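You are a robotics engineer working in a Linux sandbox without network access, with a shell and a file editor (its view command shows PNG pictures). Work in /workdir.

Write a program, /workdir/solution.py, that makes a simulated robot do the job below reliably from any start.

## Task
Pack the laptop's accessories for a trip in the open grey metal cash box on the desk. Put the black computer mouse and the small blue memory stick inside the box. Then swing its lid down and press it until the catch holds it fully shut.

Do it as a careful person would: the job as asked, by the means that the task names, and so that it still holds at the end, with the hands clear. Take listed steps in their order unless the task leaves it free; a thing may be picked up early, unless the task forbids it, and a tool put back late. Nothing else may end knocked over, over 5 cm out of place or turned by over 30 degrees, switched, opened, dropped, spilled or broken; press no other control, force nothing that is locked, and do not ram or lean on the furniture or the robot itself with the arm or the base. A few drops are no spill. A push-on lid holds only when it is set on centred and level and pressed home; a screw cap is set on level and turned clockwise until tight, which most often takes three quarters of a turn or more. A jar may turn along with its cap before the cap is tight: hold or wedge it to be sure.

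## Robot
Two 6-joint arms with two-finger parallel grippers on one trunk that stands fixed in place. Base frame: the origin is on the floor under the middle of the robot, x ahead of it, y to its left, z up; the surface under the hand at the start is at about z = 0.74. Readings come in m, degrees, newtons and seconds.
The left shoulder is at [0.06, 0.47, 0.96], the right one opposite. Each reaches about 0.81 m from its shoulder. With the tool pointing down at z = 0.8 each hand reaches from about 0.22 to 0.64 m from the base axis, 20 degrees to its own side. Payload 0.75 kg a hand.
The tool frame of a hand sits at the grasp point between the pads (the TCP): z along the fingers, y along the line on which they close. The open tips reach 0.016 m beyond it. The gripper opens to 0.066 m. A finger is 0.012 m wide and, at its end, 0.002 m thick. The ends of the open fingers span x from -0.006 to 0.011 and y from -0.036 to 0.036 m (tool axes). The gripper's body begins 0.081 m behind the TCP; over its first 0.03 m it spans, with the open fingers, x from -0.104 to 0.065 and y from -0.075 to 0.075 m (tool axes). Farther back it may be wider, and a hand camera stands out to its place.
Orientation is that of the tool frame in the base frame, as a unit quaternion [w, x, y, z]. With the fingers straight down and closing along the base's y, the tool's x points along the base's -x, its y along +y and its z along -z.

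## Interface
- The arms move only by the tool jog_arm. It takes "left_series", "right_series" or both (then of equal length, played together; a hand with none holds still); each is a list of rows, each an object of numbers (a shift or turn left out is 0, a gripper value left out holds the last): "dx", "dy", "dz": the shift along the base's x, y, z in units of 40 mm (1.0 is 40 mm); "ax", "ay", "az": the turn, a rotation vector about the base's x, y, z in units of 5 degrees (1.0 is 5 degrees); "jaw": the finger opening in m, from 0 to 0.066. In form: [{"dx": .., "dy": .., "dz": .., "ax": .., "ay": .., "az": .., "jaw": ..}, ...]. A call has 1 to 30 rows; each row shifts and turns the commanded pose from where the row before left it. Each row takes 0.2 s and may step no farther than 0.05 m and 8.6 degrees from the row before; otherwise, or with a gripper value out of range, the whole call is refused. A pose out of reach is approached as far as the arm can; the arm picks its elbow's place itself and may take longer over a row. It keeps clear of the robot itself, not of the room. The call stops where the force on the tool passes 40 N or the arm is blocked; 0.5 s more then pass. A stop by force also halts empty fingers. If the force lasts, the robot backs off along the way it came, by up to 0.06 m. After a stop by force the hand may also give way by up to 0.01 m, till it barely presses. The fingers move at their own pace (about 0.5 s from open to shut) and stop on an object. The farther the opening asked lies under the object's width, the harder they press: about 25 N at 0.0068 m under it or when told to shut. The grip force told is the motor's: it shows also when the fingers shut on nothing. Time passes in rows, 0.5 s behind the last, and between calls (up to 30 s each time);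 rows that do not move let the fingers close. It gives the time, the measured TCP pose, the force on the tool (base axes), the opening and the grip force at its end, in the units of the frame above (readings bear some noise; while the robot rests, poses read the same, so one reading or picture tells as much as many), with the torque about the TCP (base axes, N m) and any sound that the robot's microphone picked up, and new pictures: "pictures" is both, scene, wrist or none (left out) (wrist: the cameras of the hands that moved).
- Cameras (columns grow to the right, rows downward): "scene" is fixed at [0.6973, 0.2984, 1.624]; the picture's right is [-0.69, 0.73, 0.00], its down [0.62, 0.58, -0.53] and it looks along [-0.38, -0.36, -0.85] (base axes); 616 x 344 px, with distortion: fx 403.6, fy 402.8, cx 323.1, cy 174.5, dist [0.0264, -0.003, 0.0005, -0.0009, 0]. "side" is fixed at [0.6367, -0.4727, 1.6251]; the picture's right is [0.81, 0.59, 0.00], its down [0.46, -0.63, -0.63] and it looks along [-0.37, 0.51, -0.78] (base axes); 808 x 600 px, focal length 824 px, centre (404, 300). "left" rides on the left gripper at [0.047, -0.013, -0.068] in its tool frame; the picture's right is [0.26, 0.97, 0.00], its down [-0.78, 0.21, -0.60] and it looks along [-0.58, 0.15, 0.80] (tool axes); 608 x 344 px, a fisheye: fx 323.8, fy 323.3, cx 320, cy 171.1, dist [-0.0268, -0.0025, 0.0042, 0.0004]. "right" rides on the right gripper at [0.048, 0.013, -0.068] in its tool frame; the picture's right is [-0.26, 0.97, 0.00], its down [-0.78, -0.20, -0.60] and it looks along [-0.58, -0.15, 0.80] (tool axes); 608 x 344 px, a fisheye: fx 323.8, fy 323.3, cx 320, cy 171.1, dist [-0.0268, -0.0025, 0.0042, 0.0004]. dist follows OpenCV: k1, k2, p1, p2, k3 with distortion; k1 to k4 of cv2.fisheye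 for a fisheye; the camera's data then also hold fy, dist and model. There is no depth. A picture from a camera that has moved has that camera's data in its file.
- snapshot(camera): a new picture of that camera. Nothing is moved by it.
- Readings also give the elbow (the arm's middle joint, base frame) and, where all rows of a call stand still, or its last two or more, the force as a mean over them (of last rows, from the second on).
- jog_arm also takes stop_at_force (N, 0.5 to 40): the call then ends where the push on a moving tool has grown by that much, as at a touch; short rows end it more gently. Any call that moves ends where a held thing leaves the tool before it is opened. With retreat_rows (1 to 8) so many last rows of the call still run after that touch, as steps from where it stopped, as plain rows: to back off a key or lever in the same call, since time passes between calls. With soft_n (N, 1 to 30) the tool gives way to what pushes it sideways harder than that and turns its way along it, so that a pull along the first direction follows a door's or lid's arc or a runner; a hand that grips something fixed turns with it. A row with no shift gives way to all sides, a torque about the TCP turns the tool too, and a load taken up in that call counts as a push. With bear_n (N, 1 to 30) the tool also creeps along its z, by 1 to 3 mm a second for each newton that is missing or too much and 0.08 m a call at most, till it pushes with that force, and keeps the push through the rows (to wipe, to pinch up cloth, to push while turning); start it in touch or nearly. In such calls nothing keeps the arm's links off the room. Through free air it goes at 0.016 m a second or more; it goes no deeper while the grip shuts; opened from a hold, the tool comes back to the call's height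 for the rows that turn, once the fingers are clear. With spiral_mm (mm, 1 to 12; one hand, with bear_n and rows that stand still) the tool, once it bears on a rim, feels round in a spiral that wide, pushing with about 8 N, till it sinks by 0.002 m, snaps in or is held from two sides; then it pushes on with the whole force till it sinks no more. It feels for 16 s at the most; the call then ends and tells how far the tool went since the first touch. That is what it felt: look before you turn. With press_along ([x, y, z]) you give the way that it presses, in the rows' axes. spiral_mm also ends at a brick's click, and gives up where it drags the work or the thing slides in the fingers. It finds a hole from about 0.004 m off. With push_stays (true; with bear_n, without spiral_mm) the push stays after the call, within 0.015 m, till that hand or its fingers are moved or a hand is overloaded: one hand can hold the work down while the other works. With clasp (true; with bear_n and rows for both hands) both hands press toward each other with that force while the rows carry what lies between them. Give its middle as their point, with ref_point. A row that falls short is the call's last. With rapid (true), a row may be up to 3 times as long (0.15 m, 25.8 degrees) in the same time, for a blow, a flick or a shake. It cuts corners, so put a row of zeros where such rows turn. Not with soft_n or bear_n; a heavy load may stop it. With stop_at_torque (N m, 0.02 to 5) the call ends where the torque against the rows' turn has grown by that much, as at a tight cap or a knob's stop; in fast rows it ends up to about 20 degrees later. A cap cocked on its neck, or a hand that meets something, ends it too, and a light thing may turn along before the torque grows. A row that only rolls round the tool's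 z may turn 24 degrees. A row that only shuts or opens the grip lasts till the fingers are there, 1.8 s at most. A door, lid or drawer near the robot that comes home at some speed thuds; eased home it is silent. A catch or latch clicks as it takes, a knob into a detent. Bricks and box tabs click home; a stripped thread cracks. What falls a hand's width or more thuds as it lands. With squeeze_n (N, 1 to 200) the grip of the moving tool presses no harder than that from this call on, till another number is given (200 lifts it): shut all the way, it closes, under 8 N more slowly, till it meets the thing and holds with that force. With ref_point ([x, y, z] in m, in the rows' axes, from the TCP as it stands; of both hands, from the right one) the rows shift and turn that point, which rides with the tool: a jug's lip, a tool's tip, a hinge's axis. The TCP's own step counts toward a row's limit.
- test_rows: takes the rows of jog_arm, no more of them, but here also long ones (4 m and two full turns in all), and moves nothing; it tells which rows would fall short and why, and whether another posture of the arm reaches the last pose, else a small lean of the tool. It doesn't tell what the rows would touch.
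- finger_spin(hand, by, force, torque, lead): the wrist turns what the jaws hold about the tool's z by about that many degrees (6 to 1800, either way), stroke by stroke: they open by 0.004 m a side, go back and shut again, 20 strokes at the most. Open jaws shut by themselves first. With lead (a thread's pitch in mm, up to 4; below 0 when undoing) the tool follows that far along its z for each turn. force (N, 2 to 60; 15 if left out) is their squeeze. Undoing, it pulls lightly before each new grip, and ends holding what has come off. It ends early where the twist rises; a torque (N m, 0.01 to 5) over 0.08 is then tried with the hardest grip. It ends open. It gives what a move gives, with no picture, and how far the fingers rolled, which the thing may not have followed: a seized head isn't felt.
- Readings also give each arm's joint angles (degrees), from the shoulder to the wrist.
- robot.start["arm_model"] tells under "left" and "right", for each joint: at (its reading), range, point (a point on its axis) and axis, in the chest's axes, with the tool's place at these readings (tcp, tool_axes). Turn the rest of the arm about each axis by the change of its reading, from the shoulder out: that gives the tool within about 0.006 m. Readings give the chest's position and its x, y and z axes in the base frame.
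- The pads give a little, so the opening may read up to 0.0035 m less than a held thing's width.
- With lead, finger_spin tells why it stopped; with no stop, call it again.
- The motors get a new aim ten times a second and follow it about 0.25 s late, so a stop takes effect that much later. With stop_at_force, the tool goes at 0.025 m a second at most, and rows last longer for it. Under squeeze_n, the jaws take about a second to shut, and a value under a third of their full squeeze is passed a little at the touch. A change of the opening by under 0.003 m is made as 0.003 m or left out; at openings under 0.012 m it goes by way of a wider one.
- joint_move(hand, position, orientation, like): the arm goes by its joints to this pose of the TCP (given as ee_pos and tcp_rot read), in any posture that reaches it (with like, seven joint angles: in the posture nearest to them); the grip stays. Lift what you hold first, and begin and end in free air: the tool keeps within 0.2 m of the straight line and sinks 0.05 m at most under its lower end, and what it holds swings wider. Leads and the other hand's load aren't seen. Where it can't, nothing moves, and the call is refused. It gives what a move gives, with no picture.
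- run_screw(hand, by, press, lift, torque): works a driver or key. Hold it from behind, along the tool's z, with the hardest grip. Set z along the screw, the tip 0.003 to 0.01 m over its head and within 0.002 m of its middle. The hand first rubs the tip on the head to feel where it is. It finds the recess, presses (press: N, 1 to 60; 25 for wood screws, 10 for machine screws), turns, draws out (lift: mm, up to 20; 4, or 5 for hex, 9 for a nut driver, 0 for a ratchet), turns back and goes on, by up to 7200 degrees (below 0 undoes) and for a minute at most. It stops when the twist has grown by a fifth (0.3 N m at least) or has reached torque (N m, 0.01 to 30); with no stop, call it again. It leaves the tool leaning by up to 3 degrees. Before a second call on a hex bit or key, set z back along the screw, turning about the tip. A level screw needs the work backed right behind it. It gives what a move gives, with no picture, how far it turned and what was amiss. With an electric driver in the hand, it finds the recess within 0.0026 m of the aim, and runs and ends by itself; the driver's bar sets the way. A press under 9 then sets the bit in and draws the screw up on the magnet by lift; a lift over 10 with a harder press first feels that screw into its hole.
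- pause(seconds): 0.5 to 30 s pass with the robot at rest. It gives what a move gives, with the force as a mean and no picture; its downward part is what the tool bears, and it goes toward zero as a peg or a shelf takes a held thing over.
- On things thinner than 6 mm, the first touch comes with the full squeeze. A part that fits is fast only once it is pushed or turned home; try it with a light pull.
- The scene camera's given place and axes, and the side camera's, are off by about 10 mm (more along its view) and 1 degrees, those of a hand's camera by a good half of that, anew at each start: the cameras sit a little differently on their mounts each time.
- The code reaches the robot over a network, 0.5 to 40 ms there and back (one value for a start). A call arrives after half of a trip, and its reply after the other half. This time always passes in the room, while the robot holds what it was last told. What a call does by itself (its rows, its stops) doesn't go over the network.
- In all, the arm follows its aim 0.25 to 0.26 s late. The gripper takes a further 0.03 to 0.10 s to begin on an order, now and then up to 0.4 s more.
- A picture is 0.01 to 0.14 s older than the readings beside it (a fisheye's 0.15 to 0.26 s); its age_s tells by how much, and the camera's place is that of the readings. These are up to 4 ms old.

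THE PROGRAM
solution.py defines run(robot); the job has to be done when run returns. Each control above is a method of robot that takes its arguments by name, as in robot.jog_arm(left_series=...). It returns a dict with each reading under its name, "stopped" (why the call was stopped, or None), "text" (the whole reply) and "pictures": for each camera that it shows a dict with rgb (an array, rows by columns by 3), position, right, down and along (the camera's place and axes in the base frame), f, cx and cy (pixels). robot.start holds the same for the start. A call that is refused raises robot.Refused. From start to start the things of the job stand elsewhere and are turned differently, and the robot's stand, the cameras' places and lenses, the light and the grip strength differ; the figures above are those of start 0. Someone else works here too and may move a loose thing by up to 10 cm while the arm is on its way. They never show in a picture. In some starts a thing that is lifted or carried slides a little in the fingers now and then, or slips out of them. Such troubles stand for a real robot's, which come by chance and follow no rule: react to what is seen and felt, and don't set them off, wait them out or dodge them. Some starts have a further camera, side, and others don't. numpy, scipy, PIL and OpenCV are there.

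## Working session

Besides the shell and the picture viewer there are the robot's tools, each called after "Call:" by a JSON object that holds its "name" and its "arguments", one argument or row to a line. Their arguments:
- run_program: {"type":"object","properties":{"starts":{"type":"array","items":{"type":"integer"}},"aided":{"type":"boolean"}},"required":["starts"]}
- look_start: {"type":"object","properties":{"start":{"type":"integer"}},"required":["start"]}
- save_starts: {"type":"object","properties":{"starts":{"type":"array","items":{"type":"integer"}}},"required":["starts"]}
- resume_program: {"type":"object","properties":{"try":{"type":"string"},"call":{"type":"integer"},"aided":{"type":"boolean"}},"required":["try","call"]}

Start 0 reads:
clock: 0.0
left_ee_pos: [0.2889, 0.0279, 1.0849]
left_tcp_rot: [-0.003, 0.001, 1.0, 0.006]
left_ft_force: [-2.0, 2.4, -2.1]
left_ft_torque: [-0.06, -0.01, -0.03]
left_gripper_width: 0.066
left_grasp_force: 0.1
left_joint angles: [62.6, 35.9, 0.0, 31.2, 0.1, 113.7, 62.5]
left_elbow: [0.163, 0.271, 1.1678]
right_ee_pos: [0.3053, -0.1796, 1.0667]
right_tcp_rot: [-0.004, 0.0, 1.0, -0.003]
right_ft_force: [-0.4, -1.0, 0.7]
right_ft_torque: [0.01, -0.05, -0.02]
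right_gripper_width: 0.066
right_grasp_force: 0.2
right_joint angles: [49.8, 4.5, 0.0, 83.2, 0.1, 92.9, 49.7]
right_elbow: [0.1129, -0.4071, 1.254]
chest position: [-0.0002, 0.0001, 0.9599]
chest axes: [[1.0, 0.0, 0.0], [0.0, 1.0, 0.0], [0.0, 0.0, 1.0]]
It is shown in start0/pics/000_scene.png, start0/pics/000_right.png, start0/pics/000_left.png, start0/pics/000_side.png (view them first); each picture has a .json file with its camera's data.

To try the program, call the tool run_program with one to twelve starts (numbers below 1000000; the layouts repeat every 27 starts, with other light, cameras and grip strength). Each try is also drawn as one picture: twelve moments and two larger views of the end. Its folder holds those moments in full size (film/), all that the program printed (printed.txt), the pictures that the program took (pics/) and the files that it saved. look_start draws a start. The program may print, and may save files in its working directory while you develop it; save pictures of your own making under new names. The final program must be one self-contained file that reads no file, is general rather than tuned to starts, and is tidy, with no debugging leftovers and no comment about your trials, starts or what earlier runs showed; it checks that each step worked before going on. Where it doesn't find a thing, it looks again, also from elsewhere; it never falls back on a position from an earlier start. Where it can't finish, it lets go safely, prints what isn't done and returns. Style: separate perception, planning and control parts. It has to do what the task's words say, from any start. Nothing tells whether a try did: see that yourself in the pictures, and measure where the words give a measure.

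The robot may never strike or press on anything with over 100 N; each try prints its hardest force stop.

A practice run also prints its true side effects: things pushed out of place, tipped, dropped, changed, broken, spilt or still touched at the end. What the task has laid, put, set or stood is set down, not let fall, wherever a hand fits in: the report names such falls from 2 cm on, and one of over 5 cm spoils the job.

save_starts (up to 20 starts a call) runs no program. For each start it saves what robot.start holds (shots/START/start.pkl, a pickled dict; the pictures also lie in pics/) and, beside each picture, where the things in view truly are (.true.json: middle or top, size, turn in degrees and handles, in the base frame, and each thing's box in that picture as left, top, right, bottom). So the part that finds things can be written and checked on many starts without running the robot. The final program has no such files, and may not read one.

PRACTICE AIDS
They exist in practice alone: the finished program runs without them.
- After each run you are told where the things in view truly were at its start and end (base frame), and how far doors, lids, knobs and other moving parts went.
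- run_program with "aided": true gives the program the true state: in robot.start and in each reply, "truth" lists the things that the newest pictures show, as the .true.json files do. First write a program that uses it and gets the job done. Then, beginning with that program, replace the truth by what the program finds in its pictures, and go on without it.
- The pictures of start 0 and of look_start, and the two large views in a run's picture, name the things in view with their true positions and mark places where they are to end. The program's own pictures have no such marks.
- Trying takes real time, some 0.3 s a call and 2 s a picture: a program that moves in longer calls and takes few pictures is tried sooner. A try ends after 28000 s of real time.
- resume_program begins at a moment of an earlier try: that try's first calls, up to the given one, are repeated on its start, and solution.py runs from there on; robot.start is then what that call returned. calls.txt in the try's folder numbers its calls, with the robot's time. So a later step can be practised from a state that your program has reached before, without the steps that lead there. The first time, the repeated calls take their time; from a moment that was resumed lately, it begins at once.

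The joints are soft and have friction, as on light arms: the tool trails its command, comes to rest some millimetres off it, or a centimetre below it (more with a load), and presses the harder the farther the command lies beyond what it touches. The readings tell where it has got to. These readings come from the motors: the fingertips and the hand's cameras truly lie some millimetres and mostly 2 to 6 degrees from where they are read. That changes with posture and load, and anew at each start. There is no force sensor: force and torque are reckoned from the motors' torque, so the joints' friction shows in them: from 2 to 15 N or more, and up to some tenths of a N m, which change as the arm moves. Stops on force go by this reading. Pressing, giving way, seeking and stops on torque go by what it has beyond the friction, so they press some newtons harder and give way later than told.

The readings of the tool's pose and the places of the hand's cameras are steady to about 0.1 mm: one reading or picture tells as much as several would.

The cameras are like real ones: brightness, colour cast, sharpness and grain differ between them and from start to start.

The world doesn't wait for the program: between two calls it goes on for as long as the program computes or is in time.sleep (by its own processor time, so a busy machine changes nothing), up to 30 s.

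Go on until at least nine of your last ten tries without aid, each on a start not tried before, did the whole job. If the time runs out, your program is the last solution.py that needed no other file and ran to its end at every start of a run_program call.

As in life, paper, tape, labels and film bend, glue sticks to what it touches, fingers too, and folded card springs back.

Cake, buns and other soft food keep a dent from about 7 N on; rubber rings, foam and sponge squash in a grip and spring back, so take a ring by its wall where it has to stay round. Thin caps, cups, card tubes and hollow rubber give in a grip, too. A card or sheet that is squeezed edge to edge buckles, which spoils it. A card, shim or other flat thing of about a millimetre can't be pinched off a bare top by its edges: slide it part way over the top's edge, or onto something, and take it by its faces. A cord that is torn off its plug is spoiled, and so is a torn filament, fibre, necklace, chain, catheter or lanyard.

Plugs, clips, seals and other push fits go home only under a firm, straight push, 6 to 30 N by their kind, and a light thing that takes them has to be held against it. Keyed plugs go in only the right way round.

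```bash
cd /workdir; ls -laR . | head -50; for f in start0/pics/*.json; do echo $f; cat $f; echo; done; nproc; free -g; python3 -c "import sys,cv2,scipy,numpy;print(sys.version,cv2.__version__,scipy.__version__,numpy.__version__)"; pip list 2>/dev/null
```

```text
.:
total 16
drwxr-xr-x  4 agent agent 4096 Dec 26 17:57 .
drwxr-xr-x 22 root  root  4096 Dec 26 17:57 ..
drwxr-xr-x  2 agent agent 4096 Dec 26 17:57 pics
drwxr-xr-x  3 agent agent 4096 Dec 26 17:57 start0

./pics:
total 8
drwxr-xr-x 2 agent agent 4096 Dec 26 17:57 .
drwxr-xr-x 4 agent agent 4096 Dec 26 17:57 ..

./start0:
total 12
drwxr-xr-x 3 agent agent 4096 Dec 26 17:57 .
drwxr-xr-x 4 agent agent 4096 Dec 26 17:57 ..
drwxr-xr-x 2 agent agent 4096 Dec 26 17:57 pics

./start0/pics:
total 1616
drwxr-xr-x 2 agent agent   4096 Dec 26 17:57 .
drwxr-xr-x 3 agent agent   4096 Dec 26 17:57 ..
-rw-r--r-- 1 agent agent    274 Jan  1  1970 000_left.json
-rw-r--r-- 1 agent agent 325249 Jan  1  1970 000_left.png
-rw-r--r-- 1 agent agent    277 Jan  1  1970 000_right.json
-rw-r--r-- 1 agent agent 290632 Jan  1  1970 000_right.png
-rw-r--r-- 1 agent agent    274 Jan  1  1970 000_scene.json
-rw-r--r-- 1 agent agent 356516 Jan  1  1970 000_scene.png
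-rw-r--r-- 1 agent agent    198 Jan  1  1970 000_side.json
-rw-r--r-- 1 agent agent 649792 Jan  1  1970 000_side.png
start0/pics/000_left.json
{"position": [0.2423, 0.0147, 1.1529], "right": [-0.2546, 0.967, 0.0133], "down": [0.7811, 0.1976, 0.5924], "along": [0.5702, 0.1612, -0.8055], "f": 323.8, "cx": 320.0, "cy": 171.1, "fy": 323.3, "dist": [-0.0268, -0.0025, 0.0042, 0.0004], "model": "fisheye", "age_s": 0.208}
start0/pics/000_right.json
{"position": [0.2582, -0.1659, 1.134], "right": [0.2554, 0.9668, -0.0094], "down": [0.7808, -0.2005, 0.5917], "along": [0.5701, -0.1585, -0.8062], "f": 323.8, "cx": 320.0, "cy": 171.1, "fy": 323.3, "dist": [-0.0268, -0.0025, 0.0042, 0.0004], "model": "fisheye", "age_s": 0.197}
start0/pics/000_scene.json
{"position": [0.6973, 0.2984, 1.624], "right": [-0.6855, 0.728, 0.0], "down": [0.6182, 0.5821, -0.5283], "along": [-0.3846, -0.3621, -0.8491], "f": 403.6, "cx": 323.1, "cy": 174.5, "fy": 402.8, "dist": [0.0264, -0.003, 0.0005, -0.0009, 0], "model": "radial", "age_s": 0.046}
start0/pics/000_side.json
{"position": [0.6367, -0.4727, 1.6251], "right": [0.8053, 0.5929, 0.0], "down": [0.4605, -0.6255, -0.6298], "along": [-0.3734, 0.5072, -0.7767], "f": 824.2, "cx": 404.0, "cy": 300.0, "age_s": 0.047}
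2
               total        used        free      shared  buff/cache   available
Mem:               3           0           3           0           0           3
Swap:              0           0           0
3.13.15 (main, Aug  5 2026, 12:25:43) [GCC 15.3.0] 4.12.0 1.16.1 2.3.5
```

View /workdir/start0/pics/000_scene.png

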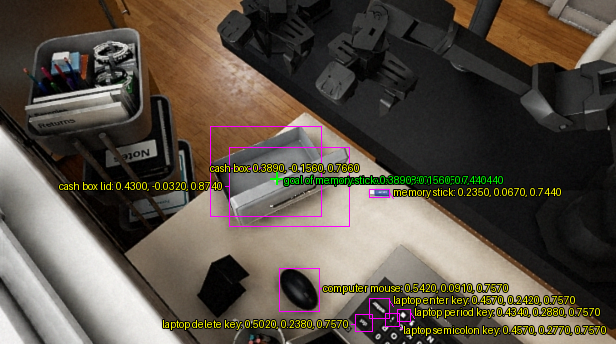

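View /workdir/start0/pics/000_side.png

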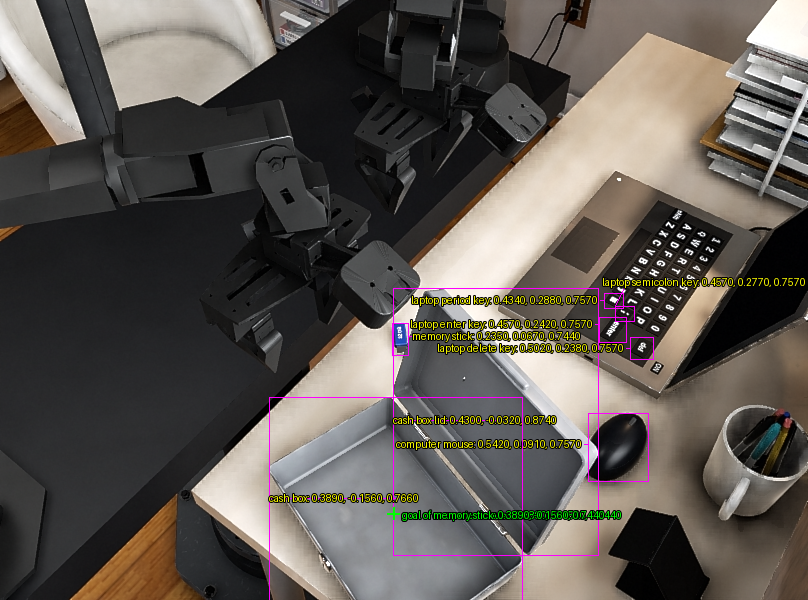

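View /workdir/start0/pics/000_left.png

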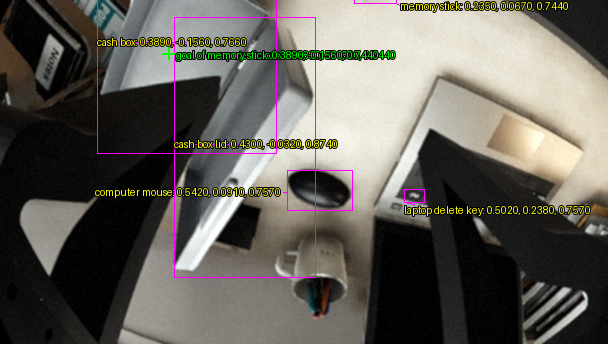

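View /workdir/start0/pics/000_right.png

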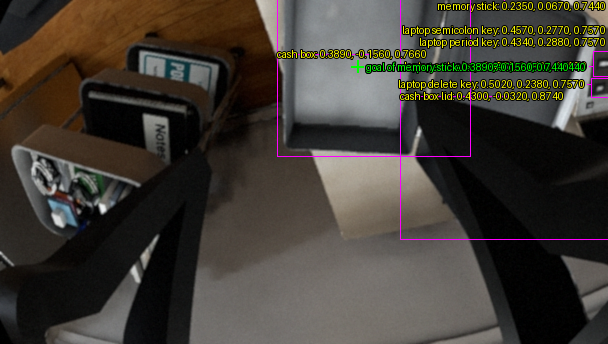

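Call:
{"name": "save_starts", "arguments": {
  "starts": [0,1,2,3,4,5,6,7,8,9,10,11,12,13,14,15,16,17,18,19]
}}

```text
shots/0: start.pkl, pics/000_scene.true.json, pics/000_right.true.json, pics/000_left.true.json, pics/000_side.true.json
shots/1: start.pkl, pics/000_scene.true.json, pics/000_right.true.json, pics/000_left.true.json, pics/000_side.true.json
shots/2: start.pkl, pics/000_scene.true.json, pics/000_right.true.json, pics/000_left.true.json, pics/000_side.true.json
shots/3: start.pkl, pics/000_scene.true.json, pics/000_right.true.json, pics/000_left.true.json, pics/000_side.true.json
shots/4: start.pkl, pics/000_scene.true.json, pics/000_right.true.json, pics/000_left.true.json, pics/000_side.true.json
shots/5: start.pkl, pics/000_scene.true.json, pics/000_right.true.json, pics/000_left.true.json, pics/000_side.true.json
shots/6: start.pkl, pics/000_scene.true.json, pics/000_right.true.json, pics/000_left.true.json, pics/000_side.true.json
shots/7: start.pkl, pics/000_scene.true.json, pics/000_right.true.json, pics/000_left.true.json, pics/000_side.true.json
shots/8: start.pkl, pics/000_scene.true.json, pics/000_right.true.json, pics/000_left.true.json, pics/000_side.true.json
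shots/9: start.pkl, pics/000_scene.true.json, pics/000_right.true.json, pics/000_left.true.json, pics/000_side.true.json
shots/10: start.pkl, pics/000_scene.true.json, pics/000_right.true.json, pics/000_left.true.json, pics/000_side.true.json
shots/11: start.pkl, pics/000_scene.true.json, pics/000_right.true.json, pics/000_left.true.json, pics/000_side.true.json
shots/12: start.pkl, pics/000_scene.true.json, pics/000_right.true.json, pics/000_left.true.json, pics/000_side.true.json
shots/13: start.pkl, pics/000_scene.true.json, pics/000_right.true.json, pics/000_left.true.json, pics/000_side.true.json
shots/14: start.pkl, pics/000_scene.true.json, pics/000_right.true.json, pics/000_left.true.json, pics/000_side.true.json
shots/15: start.pkl, pics/000_scene.true.json, pics/000_right.true.json, pics/000_left.true.json, pics/000_side.true.json
shots/16: start.pkl, pics/000_scene.true.json, pics/000_right.true.json, pics/000_left.true.json, pics/000_side.true.json
shots/17: start.pkl, pics/000_scene.true.json, pics/000_right.true.json, pics/000_left.true.json, pics/000_side.true.json
shots/18: start.pkl, pics/000_scene.true.json, pics/000_right.true.json, pics/000_left.true.json, pics/000_side.true.json
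shots/19: start.pkl, pics/000_scene.true.json, pics/000_right.true.json, pics/000_left.true.json, pics/000_side.true.json
```

Call:
{"name": "save_starts", "arguments": {
  "starts": [20,21,22,23,24,25,26,27,28,29,30,31,32,33,34,35,36,37,38,39]
}}

```text
shots/20: start.pkl, pics/000_scene.true.json, pics/000_right.true.json, pics/000_left.true.json, pics/000_side.true.json
shots/21: start.pkl, pics/000_scene.true.json, pics/000_right.true.json, pics/000_left.true.json, pics/000_side.true.json
shots/22: start.pkl, pics/000_scene.true.json, pics/000_right.true.json, pics/000_left.true.json, pics/000_side.true.json
shots/23: start.pkl, pics/000_scene.true.json, pics/000_right.true.json, pics/000_left.true.json, pics/000_side.true.json
shots/24: start.pkl, pics/000_scene.true.json, pics/000_right.true.json, pics/000_left.true.json, pics/000_side.true.json
shots/25: start.pkl, pics/000_scene.true.json, pics/000_right.true.json, pics/000_left.true.json, pics/000_side.true.json
shots/26: start.pkl, pics/000_scene.true.json, pics/000_right.true.json, pics/000_left.true.json, pics/000_side.true.json
shots/27: start.pkl, pics/000_scene.true.json, pics/000_right.true.json, pics/000_left.true.json, pics/000_side.true.json
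shots/28: start.pkl, pics/000_scene.true.json, pics/000_right.true.json, pics/000_left.true.json, pics/000_side.true.json
shots/29: start.pkl, pics/000_scene.true.json, pics/000_right.true.json, pics/000_left.true.json, pics/000_side.true.json
shots/30: start.pkl, pics/000_scene.true.json, pics/000_right.true.json, pics/000_left.true.json, pics/000_side.true.json
shots/31: start.pkl, pics/000_scene.true.json, pics/000_right.true.json, pics/000_left.true.json, pics/000_side.true.json
shots/32: start.pkl, pics/000_scene.true.json, pics/000_right.true.json, pics/000_left.true.json, pics/000_side.true.json
shots/33: start.pkl, pics/000_scene.true.json, pics/000_right.true.json, pics/000_left.true.json, pics/000_side.true.json
shots/34: start.pkl, pics/000_scene.true.json, pics/000_right.true.json, pics/000_left.true.json, pics/000_side.true.json
shots/35: start.pkl, pics/000_scene.true.json, pics/000_right.true.json, pics/000_left.true.json, pics/000_side.true.json
shots/36: start.pkl, pics/000_scene.true.json, pics/000_right.true.json, pics/000_left.true.json, pics/000_side.true.json
shots/37: start.pkl, pics/000_scene.true.json, pics/000_right.true.json, pics/000_left.true.json, pics/000_side.true.json
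shots/38: start.pkl, pics/000_scene.true.json, pics/000_right.true.json, pics/000_left.true.json, pics/000_side.true.json
shots/39: start.pkl, pics/000_scene.true.json, pics/000_right.true.json, pics/000_left.true.json, pics/000_side.true.json
```

```bash
cd /workdir; ls shots/0 shots/0/pics; for c in scene side left right; do cat shots/0/pics/000_$c.true.json; echo; done; python3 -c "
import pickle,pprint
d=pickle.load(open('shots/0/start.pkl','rb'))
for k,v in d.items():
    if k=='pictures':
        for c,p in v.items(): print(c,{a:(b if a!='rgb' else b.shape) for a,b in p.items()})
    else: print(k,':',v)
"
```

```text
shots/0:
pics
start.pkl

shots/0/pics:
000_left.json
000_left.png
000_left.true.json
000_right.json
000_right.png
000_right.true.json
000_scene.json
000_scene.png
000_scene.true.json
000_side.json
000_side.png
000_side.true.json
{"time_s": 0.0, "things": [{"name": "computer mouse", "centre": [0.542, 0.091, 0.757], "size": [0.105, 0.06, 0.034], "yaw": 85.0, "tilt": 0, "foot_top_z": [0.74, 0.774], "box": [279, 268, 319, 311]}, {"name": "cash box", "top": [0.389, -0.156, 0.744], "size": [0.229, 0.147], "yaw": -18.0}, {"name": "memory stick", "centre": [0.235, 0.067, 0.744], "size": [0.05, 0.018, 0.009], "yaw": 132.0, "tilt": 0, "foot_top_z": [0.74, 0.749], "box": [369, 189, 389, 197]}, {"name": "cash box lid", "centre": [0.43, -0.032, 0.874], "handles": [[0.432, -0.026, 0.96]], "moves": "turns", "axis": [-0.95, 0.31, 0.0], "pivot": [0.416, -0.074, 0.794], "now": 105.0, "shut_open": [0.0, 105.0], "box": [229, 147, 349, 226]}, {"name": "cash box", "centre": [0.389, -0.156, 0.766], "size": [0.25, 0.168, 0.053], "yaw": -18.0, "tilt": 0, "foot_top_z": [0.74, 0.793], "box": [210, 126, 321, 216]}, {"name": "laptop enter key", "centre": [0.457, 0.242, 0.757],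 "handles": [[0.457, 0.242, 0.758]], "moves": "slides", "axis": [0.0, 0.0, -1.0], "now": -0.0, "shut_open": [0.0, 0.001], "box": [369, 298, 389, 318]}, {"name": "laptop period key", "centre": [0.434, 0.288, 0.757], "handles": [[0.434, 0.288, 0.758]], "moves": "slides", "axis": [0.0, 0.0, -1.0], "now": -0.0, "shut_open": [0.0, 0.001], "box": [397, 309, 410, 321]}, {"name": "laptop delete key", "centre": [0.502, 0.238, 0.757], "handles": [[0.502, 0.238, 0.758]], "moves": "slides", "axis": [0.0, 0.0, -1.0], "now": -0.0, "shut_open": [0.0, 0.001], "box": [355, 314, 372, 331]}, {"name": "laptop semicolon key", "centre": [0.457, 0.277, 0.757], "handles": [[0.457, 0.277, 0.758]], "moves": "slides", "axis": [0.0, 0.0, -1.0], "now": -0.0, "shut_open": [0.0, 0.001], "box": [385, 313, 399, 326]}]}
{"time_s": 0.0, "things": [{"name": "computer mouse", "centre": [0.542, 0.091, 0.757], "size": [0.105, 0.06, 0.034], "yaw": 85.0, "tilt": 0, "foot_top_z": [0.74, 0.774], "box": [588, 413, 648, 481]}, {"name": "cash box", "top": [0.389, -0.156, 0.744], "size": [0.229, 0.147], "yaw": -18.0}, {"name": "memory stick", "centre": [0.235, 0.067, 0.744], "size": [0.05, 0.018, 0.009], "yaw": 132.0, "tilt": 0, "foot_top_z": [0.74, 0.749], "box": [392, 323, 408, 355]}, {"name": "cash box lid", "centre": [0.43, -0.032, 0.874], "handles": [[0.432, -0.026, 0.96]], "moves": "turns", "axis": [-0.95, 0.31, 0.0], "pivot": [0.416, -0.074, 0.794], "now": 105.0, "shut_open": [0.0, 105.0], "box": [393, 288, 598, 555]}, {"name": "cash box", "centre": [0.389, -0.156, 0.766], "size": [0.25, 0.168, 0.053], "yaw": -18.0, "tilt": 0, "foot_top_z": [0.74, 0.793], "box": [269, 397, 522, 600]}, {"name": "laptop enter key", "centre": [0.457, 0.242, 0.757], "handles": [[0.457, 0.242, 0.758]], "moves": "slides", "axis": [0.0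, 0.0, -1.0], "now": -0.0, "shut_open": [0.0, 0.001], "box": [599, 317, 626, 342]}, {"name": "laptop period key", "centre": [0.434, 0.288, 0.757], "handles": [[0.434, 0.288, 0.758]], "moves": "slides", "axis": [0.0, 0.0, -1.0], "now": -0.0, "shut_open": [0.0, 0.001], "box": [604, 293, 623, 308]}, {"name": "laptop delete key", "centre": [0.502, 0.238, 0.757], "handles": [[0.502, 0.238, 0.758]], "moves": "slides", "axis": [0.0, 0.0, -1.0], "now": -0.0, "shut_open": [0.0, 0.001], "box": [630, 337, 653, 359]}, {"name": "laptop semicolon key", "centre": [0.457, 0.277, 0.757], "handles": [[0.457, 0.277, 0.758]], "moves": "slides", "axis": [0.0, 0.0, -1.0], "now": -0.0, "shut_open": [0.0, 0.001], "box": [615, 306, 634, 321]}]}
{"time_s": 0.0, "things": [{"name": "computer mouse", "centre": [0.542, 0.091, 0.757], "size": [0.105, 0.06, 0.034], "yaw": 85.0, "tilt": 0, "foot_top_z": [0.74, 0.774], "box": [287, 170, 352, 210]}, {"name": "cash box", "top": [0.389, -0.156, 0.744], "size": [0.229, 0.147], "yaw": -18.0}, {"name": "memory stick", "centre": [0.235, 0.067, 0.744], "size": [0.05, 0.018, 0.009], "yaw": 132.0, "tilt": 0, "foot_top_z": [0.74, 0.749], "box": [354, -25, 396, 3]}, {"name": "cash box lid", "centre": [0.43, -0.032, 0.874], "handles": [[0.432, -0.026, 0.96]], "moves": "turns", "axis": [-0.95, 0.31, 0.0], "pivot": [0.416, -0.074, 0.794], "now": 105.0, "shut_open": [0.0, 105.0], "box": [174, 17, 315, 277]}, {"name": "cash box", "centre": [0.389, -0.156, 0.766], "size": [0.25, 0.168, 0.053], "yaw": -18.0, "tilt": 0, "foot_top_z": [0.74, 0.793], "box": [97, -64, 276, 153]}, {"name": "laptop enter key", "centre": [0.457, 0.242, 0.757], "handles": [[0.457, 0.242, 0.758]], "moves": "slides", "axis": [0.0, 0.0, -1.0], "now": -0.0, "shut_open": [0.0, 0.001]}, {"name": "laptop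 period key", "centre": [0.434, 0.288, 0.757], "handles": [[0.434, 0.288, 0.758]], "moves": "slides", "axis": [0.0, 0.0, -1.0], "now": -0.0, "shut_open": [0.0, 0.001]}, {"name": "laptop delete key", "centre": [0.502, 0.238, 0.757], "handles": [[0.502, 0.238, 0.758]], "moves": "slides", "axis": [0.0, 0.0, -1.0], "now": -0.0, "shut_open": [0.0, 0.001], "box": [404, 189, 424, 202]}, {"name": "laptop semicolon key", "centre": [0.457, 0.277, 0.757], "handles": [[0.457, 0.277, 0.758]], "moves": "slides", "axis": [0.0, 0.0, -1.0], "now": -0.0, "shut_open": [0.0, 0.001]}]}
{"time_s": 0.0, "things": [{"name": "computer mouse", "centre": [0.542, 0.091, 0.757], "size": [0.105, 0.06, 0.034], "yaw": 85.0, "tilt": 0, "foot_top_z": [0.74, 0.774]}, {"name": "cash box", "top": [0.389, -0.156, 0.744], "size": [0.229, 0.147], "yaw": -18.0}, {"name": "memory stick", "centre": [0.235, 0.067, 0.744], "size": [0.05, 0.018, 0.009], "yaw": 132.0, "tilt": 0, "foot_top_z": [0.74, 0.749], "box": [475, -115, 534, -60]}, {"name": "cash box lid", "centre": [0.43, -0.032, 0.874], "handles": [[0.432, -0.026, 0.96]], "moves": "turns", "axis": [-0.95, 0.31, 0.0], "pivot": [0.416, -0.074, 0.794], "now": 105.0, "shut_open": [0.0, 105.0], "box": [400, -42, 616, 239]}, {"name": "cash box", "centre": [0.389, -0.156, 0.766], "size": [0.25, 0.168, 0.053], "yaw": -18.0, "tilt": 0, "foot_top_z": [0.74, 0.793], "box": [277, -53, 470, 156]}, {"name": "laptop enter key", "centre": [0.457, 0.242, 0.757], "handles": [[0.457, 0.242, 0.758]], "moves": "slides", "axis": [0.0, 0.0, -1.0], "now": -0.0, "shut_open": [0.0, 0.001], "box": [593, 51, 616, 76]}, {"name": "laptop period key", "centre": [0.434, 0.288, 0.757], "handles": [[0.434, 0.288, 0.758]], "moves": "slides", "axis": [0.0, 0.0, -1.0], "now": -0.0, "shut_open":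 [0.0, 0.001], "box": [616, 40, 630, 60]}, {"name": "laptop delete key", "centre": [0.502, 0.238, 0.757], "handles": [[0.502, 0.238, 0.758]], "moves": "slides", "axis": [0.0, 0.0, -1.0], "now": -0.0, "shut_open": [0.0, 0.001], "box": [591, 78, 608, 97]}, {"name": "laptop semicolon key", "centre": [0.457, 0.277, 0.757], "handles": [[0.457, 0.277, 0.758]], "moves": "slides", "axis": [0.0, 0.0, -1.0], "now": -0.0, "shut_open": [0.0, 0.001], "box": [610, 52, 624, 72]}]}
stopped : None
text : clock: 0.0
left_ee_pos: [0.2889, 0.0279, 1.0849]
left_tcp_rot: [-0.003, 0.001, 1.0, 0.006]
left_ft_force: [-2.0, 2.4, -2.1]
left_ft_torque: [-0.06, -0.01, -0.03]
left_gripper_width: 0.066
left_grasp_force: 0.1
left_joint angles: [62.6, 35.9, 0.0, 31.2, 0.1, 113.7, 62.5]
left_elbow: [0.163, 0.271, 1.1678]
right_ee_pos: [0.3053, -0.1796, 1.0667]
right_tcp_rot: [-0.004, 0.0, 1.0, -0.003]
right_ft_force: [-0.4, -1.0, 0.7]
right_ft_torque: [0.01, -0.05, -0.02]
right_gripper_width: 0.066
right_grasp_force: 0.2
right_joint angles: [49.8, 4.5, 0.0, 83.2, 0.1, 92.9, 49.7]
right_elbow: [0.1129, -0.4071, 1.254]
chest position: [-0.0002, 0.0001, 0.9599]
chest axes: [[1.0, 0.0, 0.0], [0.0, 1.0, 0.0], [0.0, 0.0, 1.0]]
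clock : 0.0
left_ee_pos : [0.2889, 0.0279, 1.0849]
left_tcp_rot : [-0.003, 0.001, 1.0, 0.006]
left_ft_force : [-2.0, 2.4, -2.1]
left_ft_torque : [-0.06, -0.01, -0.03]
left_gripper_width : 0.066
left_grasp_force : 0.1
left_joint angles : [62.6, 35.9, 0.0, 31.2, 0.1, 113.7, 62.5]
left_elbow : [0.163, 0.271, 1.1678]
right_ee_pos : [0.3053, -0.1796, 1.0667]
right_tcp_rot : [-0.004, 0.0, 1.0, -0.003]
right_ft_force : [-0.4, -1.0, 0.7]
right_ft_torque : [0.01, -0.05, -0.02]
right_gripper_width : 0.066
right_grasp_force : 0.2
right_joint angles : [49.8, 4.5, 0.0, 83.2, 0.1, 92.9, 49.7]
right_elbow : [0.1129, -0.4071, 1.254]
chest position : [-0.0002, 0.0001, 0.9599]
chest axes : [[1.0, 0.0, 0.0], [0.0, 1.0, 0.0], [0.0, 0.0, 1.0]]
scene {'position': array([0.6973, 0.2984, 1.624 ]), 'right': array([-0.6855,  0.728 ,  0.    ]), 'down': array([ 0.6182,  0.5821, -0.5283]), 'along': array([-0.3846, -0.3621, -0.8491]), 'f': 403.6, 'cx': 323.1, 'cy': 174.5, 'fy': 402.8, 'dist': array([ 0.0264, -0.003 ,  0.0005, -0.0009,  0.    ]), 'model': 'radial', 'age_s': 0.046, 'rgb': (344, 616, 3)}
right {'position': array([ 0.2582, -0.1659,  1.134 ]), 'right': array([ 0.2554,  0.9668, -0.0094]), 'down': array([ 0.7808, -0.2005,  0.5917]), 'along': array([ 0.5701, -0.1585, -0.8062]), 'f': 323.8, 'cx': 320.0, 'cy': 171.1, 'fy': 323.3, 'dist': array([-0.0268, -0.0025,  0.0042,  0.0004]), 'model': 'fisheye', 'age_s': 0.197, 'rgb': (344, 608, 3)}
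left {'position': array([0.2423, 0.0147, 1.1529]), 'right': array([-0.2546,  0.967 ,  0.0133]), 'down': array([0.7811, 0.1976, 0.5924]), 'along': array([ 0.5702,  0.1612, -0.8055]), 'f': 323.8, 'cx': 320.0, 'cy': 171.1, 'fy': 323.3, 'dist': array([-0.0268, -0.0025,  0.0042,  0.0004]), 'model': 'fisheye', 'age_s': 0.208, 'rgb': (344, 608, 3)}
side {'position': array([ 0.6367, -0.4727,  1.6251]), 'right': array([0.8053, 0.5929, 0.    ]), 'down': array([ 0.4605, -0.6255, -0.6298]), 'along': array([-0.3734,  0.5072, -0.7767]), 'f': 824.2, 'cx': 404.0, 'cy': 300.0, 'age_s': 0.047, 'rgb': (600, 808, 3)}
arm_model : {'left': {'at': [62.58, 35.93, 0.0, 31.17, 0.15, 113.71, 62.51], 'range': [[-175.0, 175.0], [-104.0, 70.0], [0.0, 0.0], [2.0, 178.0], [-175.0, 175.0], [-105.0, 126.0], [-175.0, 175.0]], 'point': [[0.06, 0.47, -0.0481], [0.06, 0.47, 0.0], [0.06, 0.47, 0.0], [0.1633, 0.2709, 0.208], [0.2481, 0.1074, 0.2858], [0.2906, 0.0256, 0.3247], [0.2896, 0.0268, 0.22]], 'axis': [[0.0, 0.0, -1.0], [0.8876, 0.4605, 0.0], [0.0, 0.0, 0.0], [0.8876, 0.4605, 0.0], [-0.4242, 0.8177, -0.3891], [0.8881, 0.4596, -0.0024], [0.0086, -0.0115, 0.9999]], 'slides': [False, False, False, False, False, False, False], 'tcp': [0.2889, 0.0279, 0.125], 'tool_axes': [[-1.0, 0.0014, 0.0078], [0.0015, 0.9999, 0.0115], [-0.0078, 0.0115, -0.9999]]}, 'right': {'at': [49.77, 4.47, 0.0, 83.23, 0.12, 92.95, 49.7], 'range': [[-175.0, 175.0], [-104.0, 70.0], [0.0, 0.0], [2.0, 178.0], [-175.0, 175.0], [-105.0, 126.0], [-175.0, 175.0]], 'point': [[0.06, -0.47, -0.048], [0.06, -0.47, 0.0], [0.06, -0.47, 0.0], [0.1134, -0.4068, 0.2944], [0.2425, -0.2543, 0.3025], [0.3071, -0.178, 0.3065], [0.3061, -0.1788, 0.2017]], 'axis': [[0.0, 0.0, 1.0], [-0.7634, 0.6459, 0.0], [0.0, 0.0, 0.0], [-0.7634, 0.6459, 0.0], [0.6454, 0.7628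, 0.0401], [-0.7635, 0.6459, 0.0021], [-0.0089, -0.0073, -0.9999]], 'slides': [False, False, False, False, False, False, False], 'tcp': [0.3054, -0.1795, 0.1067], 'tool_axes': [[-1.0, -0.0004, 0.0081], [-0.0005, 1.0, -0.0073], [-0.0081, -0.0073, -0.9999]]}}
```

```bash
cd /workdir; mkdir -p dev; cat > dev/truth.py <<'E'
import json,glob,pickle,numpy as np
def truth(s):
    T={}
    for f in glob.glob(f'/workdir/shots/{s}/pics/*.true.json'):
        for t in json.load(open(f))['things']:
            n=t['name']
            if n=='cash box' and 'top' in t: n='floor'
            T.setdefault(n,t)
    return T
def start(s): return pickle.load(open(f'/workdir/shots/{s}/start.pkl','rb'))
if __name__=='__main__':
    for s in range(40):
        T=truth(s); d=start(s)
        m,k,b,l=T.get('computer mouse'),T.get('memory stick'),T.get('cash box'),T.get('cash box lid')
        print(s,'M',m['centre'],m['size'],m['yaw'],'S',k['centre'],k['size'],k['yaw'],'B',b['centre'],b['size'],b['yaw'],'piv',l['pivot'],l['now'],l['handles'])
    for s in range(40):
        T=truth(s); d=start(s)
        print(s,list(d['pictures']),d['pictures']['scene']['position'],d['pictures'].get('side',{}).get('position'),d['left_ee_pos'],d['right_ee_pos'],d['chest position'],T['floor']['size'],[n for n in T if n not in('computer mouse','memory stick','cash box','cash box lid','floor') and 'key' not in n])
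E
python3 dev/truth.py
```

```text
0 M [0.542, 0.091, 0.757] [0.105, 0.06, 0.034] 85.0 S [0.235, 0.067, 0.744] [0.05, 0.018, 0.009] 132.0 B [0.389, -0.156, 0.766] [0.25, 0.168, 0.053] -18.0 piv [0.416, -0.074, 0.794] 105.0 [[0.432, -0.026, 0.96]]
1 M [0.537, 0.156, 0.757] [0.105, 0.06, 0.034] -107.0 S [0.352, 0.152, 0.744] [0.05, 0.018, 0.009] 113.0 B [0.454, -0.048, 0.766] [0.25, 0.168, 0.053] -159.0 piv [0.485, -0.128, 0.794] 105.0 [[0.504, -0.175, 0.96]]
2 M [0.591, 0.126, 0.757] [0.105, 0.06, 0.034] -157.0 S [0.312, 0.218, 0.744] [0.05, 0.018, 0.009] -105.0 B [0.479, -0.075, 0.766] [0.25, 0.168, 0.053] 165.0 piv [0.457, -0.158, 0.794] 105.0 [[0.444, -0.207, 0.96]]
3 M [0.397, 0.119, 0.757] [0.105, 0.06, 0.034] -83.0 S [0.227, 0.134, 0.744] [0.05, 0.018, 0.009] -31.0 B [0.345, -0.083, 0.766] [0.25, 0.168, 0.053] -175.0 piv [0.352, -0.169, 0.794] 105.0 [[0.356, -0.219, 0.96]]
4 M [0.509, 0.007, 0.757] [0.105, 0.06, 0.034] -139.0 S [0.326, 0.091, 0.744] [0.05, 0.018, 0.009] -83.0 B [0.362, -0.158, 0.766] [0.25, 0.168, 0.053] 178.0 piv [0.359, -0.244, 0.794] 105.0 [[0.357, -0.294, 0.96]]
5 M [0.525, 0.114, 0.757] [0.105, 0.06, 0.034] -78.0 S [0.248, 0.178, 0.744] [0.05, 0.018, 0.009] 128.0 B [0.361, -0.122, 0.766] [0.25, 0.168, 0.053] -55.0 piv [0.431, -0.073, 0.794] 105.0 [[0.473, -0.044, 0.96]]
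6 M [0.528, 0.09, 0.757] [0.105, 0.06, 0.034] 177.0 S [0.283, 0.113, 0.744] [0.05, 0.018, 0.009] -93.0 B [0.375, -0.127, 0.766] [0.25, 0.168, 0.053] 122.0 piv [0.302, -0.173, 0.794] 105.0 [[0.26, -0.2, 0.96]]
7 M [0.57, 0.154, 0.757] [0.105, 0.06, 0.034] 130.0 S [0.312, 0.138, 0.744] [0.05, 0.018, 0.009] 13.0 B [0.429, -0.119, 0.766] [0.25, 0.168, 0.053] -179.0 piv [0.431, -0.205, 0.794] 105.0 [[0.431, -0.256, 0.96]]
8 M [0.534, 0.136, 0.757] [0.105, 0.06, 0.034] -5.0 S [0.272, 0.21, 0.744] [0.05, 0.018, 0.009] -130.0 B [0.42, -0.107, 0.766] [0.25, 0.168, 0.053] 77.0 piv [0.336, -0.088, 0.794] 105.0 [[0.287, -0.076, 0.96]]
9 M [0.583, 0.208, 0.757] [0.105, 0.06, 0.034] -123.0 S [0.303, 0.252, 0.744] [0.05, 0.018, 0.009] 174.0 B [0.487, -0.022, 0.766] [0.25, 0.168, 0.053] -170.0 piv [0.502, -0.107, 0.794] 105.0 [[0.51, -0.157, 0.96]]
10 M [0.426, 0.046, 0.757] [0.105, 0.06, 0.034] 153.0 S [0.321, 0.054, 0.744] [0.05, 0.018, 0.009] -39.0 B [0.371, -0.166, 0.766] [0.25, 0.168, 0.053] -40.0 piv [0.426, -0.1, 0.794] 105.0 [[0.459, -0.061, 0.96]]
11 M [0.475, 0.077, 0.757] [0.105, 0.06, 0.034] -172.0 S [0.238, 0.19, 0.744] [0.05, 0.018, 0.009] 77.0 B [0.34, -0.124, 0.766] [0.25, 0.168, 0.053] -118.0 piv [0.416, -0.164, 0.794] 105.0 [[0.461, -0.188, 0.96]]
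12 M [0.389, 0.095, 0.757] [0.105, 0.06, 0.034] -82.0 S [0.237, 0.085, 0.744] [0.05, 0.018, 0.009] 110.0 B [0.399, -0.132, 0.766] [0.25, 0.168, 0.053] 155.0 piv [0.362, -0.21, 0.794] 105.0 [[0.34, -0.255, 0.96]]
13 M [0.438, 0.179, 0.757] [0.105, 0.06, 0.034] -3.0 S [0.323, 0.167, 0.744] [0.05, 0.018, 0.009] 98.0 B [0.417, -0.027, 0.766] [0.25, 0.168, 0.053] -153.0 piv [0.456, -0.103, 0.794] 105.0 [[0.479, -0.148, 0.96]]
14 M [0.425, 0.086, 0.757] [0.105, 0.06, 0.034] -164.0 S [0.314, 0.103, 0.744] [0.05, 0.018, 0.009] 155.0 B [0.512, -0.134, 0.766] [0.25, 0.168, 0.053] -104.0 piv [0.596, -0.154, 0.794] 105.0 [[0.645, -0.166, 0.96]]
15 M [0.431, 0.063, 0.757] [0.105, 0.06, 0.034] -1.0 S [0.248, 0.105, 0.744] [0.05, 0.018, 0.009] 179.0 B [0.423, -0.173, 0.766] [0.25, 0.168, 0.053] 117.0 piv [0.346, -0.212, 0.794] 105.0 [[0.301, -0.234, 0.96]]
16 M [0.494, 0.137, 0.757] [0.105, 0.06, 0.034] 176.0 S [0.308, 0.128, 0.744] [0.05, 0.018, 0.009] 136.0 B [0.36, -0.067, 0.766] [0.25, 0.168, 0.053] -130.0 piv [0.426, -0.122, 0.794] 105.0 [[0.465, -0.154, 0.96]]
17 M [0.385, 0.111, 0.757] [0.105, 0.06, 0.034] -73.0 S [0.236, -0.004, 0.744] [0.05, 0.018, 0.009] -49.0 B [0.445, -0.112, 0.766] [0.25, 0.168, 0.053] 124.0 piv [0.374, -0.16, 0.794] 105.0 [[0.332, -0.189, 0.96]]
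18 M [0.353, 0.101, 0.757] [0.105, 0.06, 0.034] 7.0 S [0.23, 0.113, 0.744] [0.05, 0.018, 0.009] 47.0 B [0.333, -0.114, 0.766] [0.25, 0.168, 0.053] -104.0 piv [0.417, -0.135, 0.794] 105.0 [[0.466, -0.147, 0.96]]
19 M [0.44, 0.117, 0.757] [0.105, 0.06, 0.034] 78.0 S [0.274, 0.145, 0.744] [0.05, 0.018, 0.009] -171.0 B [0.432, -0.078, 0.766] [0.25, 0.168, 0.053] -167.0 piv [0.451, -0.162, 0.794] 105.0 [[0.462, -0.211, 0.96]]
20 M [0.496, 0.118, 0.757] [0.105, 0.06, 0.034] -84.0 S [0.282, -0.021, 0.744] [0.05, 0.018, 0.009] -59.0 B [0.419, -0.087, 0.766] [0.25, 0.168, 0.053] -95.0 piv [0.505, -0.095, 0.794] 105.0 [[0.555, -0.099, 0.96]]
21 M [0.414, 0.032, 0.757] [0.105, 0.06, 0.034] 144.0 S [0.246, 0.053, 0.744] [0.05, 0.018, 0.009] 75.0 B [0.345, -0.148, 0.766] [0.25, 0.168, 0.053] -174.0 piv [0.353, -0.234, 0.794] 105.0 [[0.358, -0.284, 0.96]]Traceback (most recent call last):
  File "/workdir/dev/truth.py", line 15, in <module>
    print(s,'M',m['centre'],m['size'],m['yaw'],'S',k['centre'],k['size'],k['yaw'],'B',b['centre'],b['size'],b['yaw'],'piv',l['pivot'],l['now'],l['handles'])
                                                                                      ~^^^^^^^^^^
TypeError: 'NoneType' object is not subscriptable
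```

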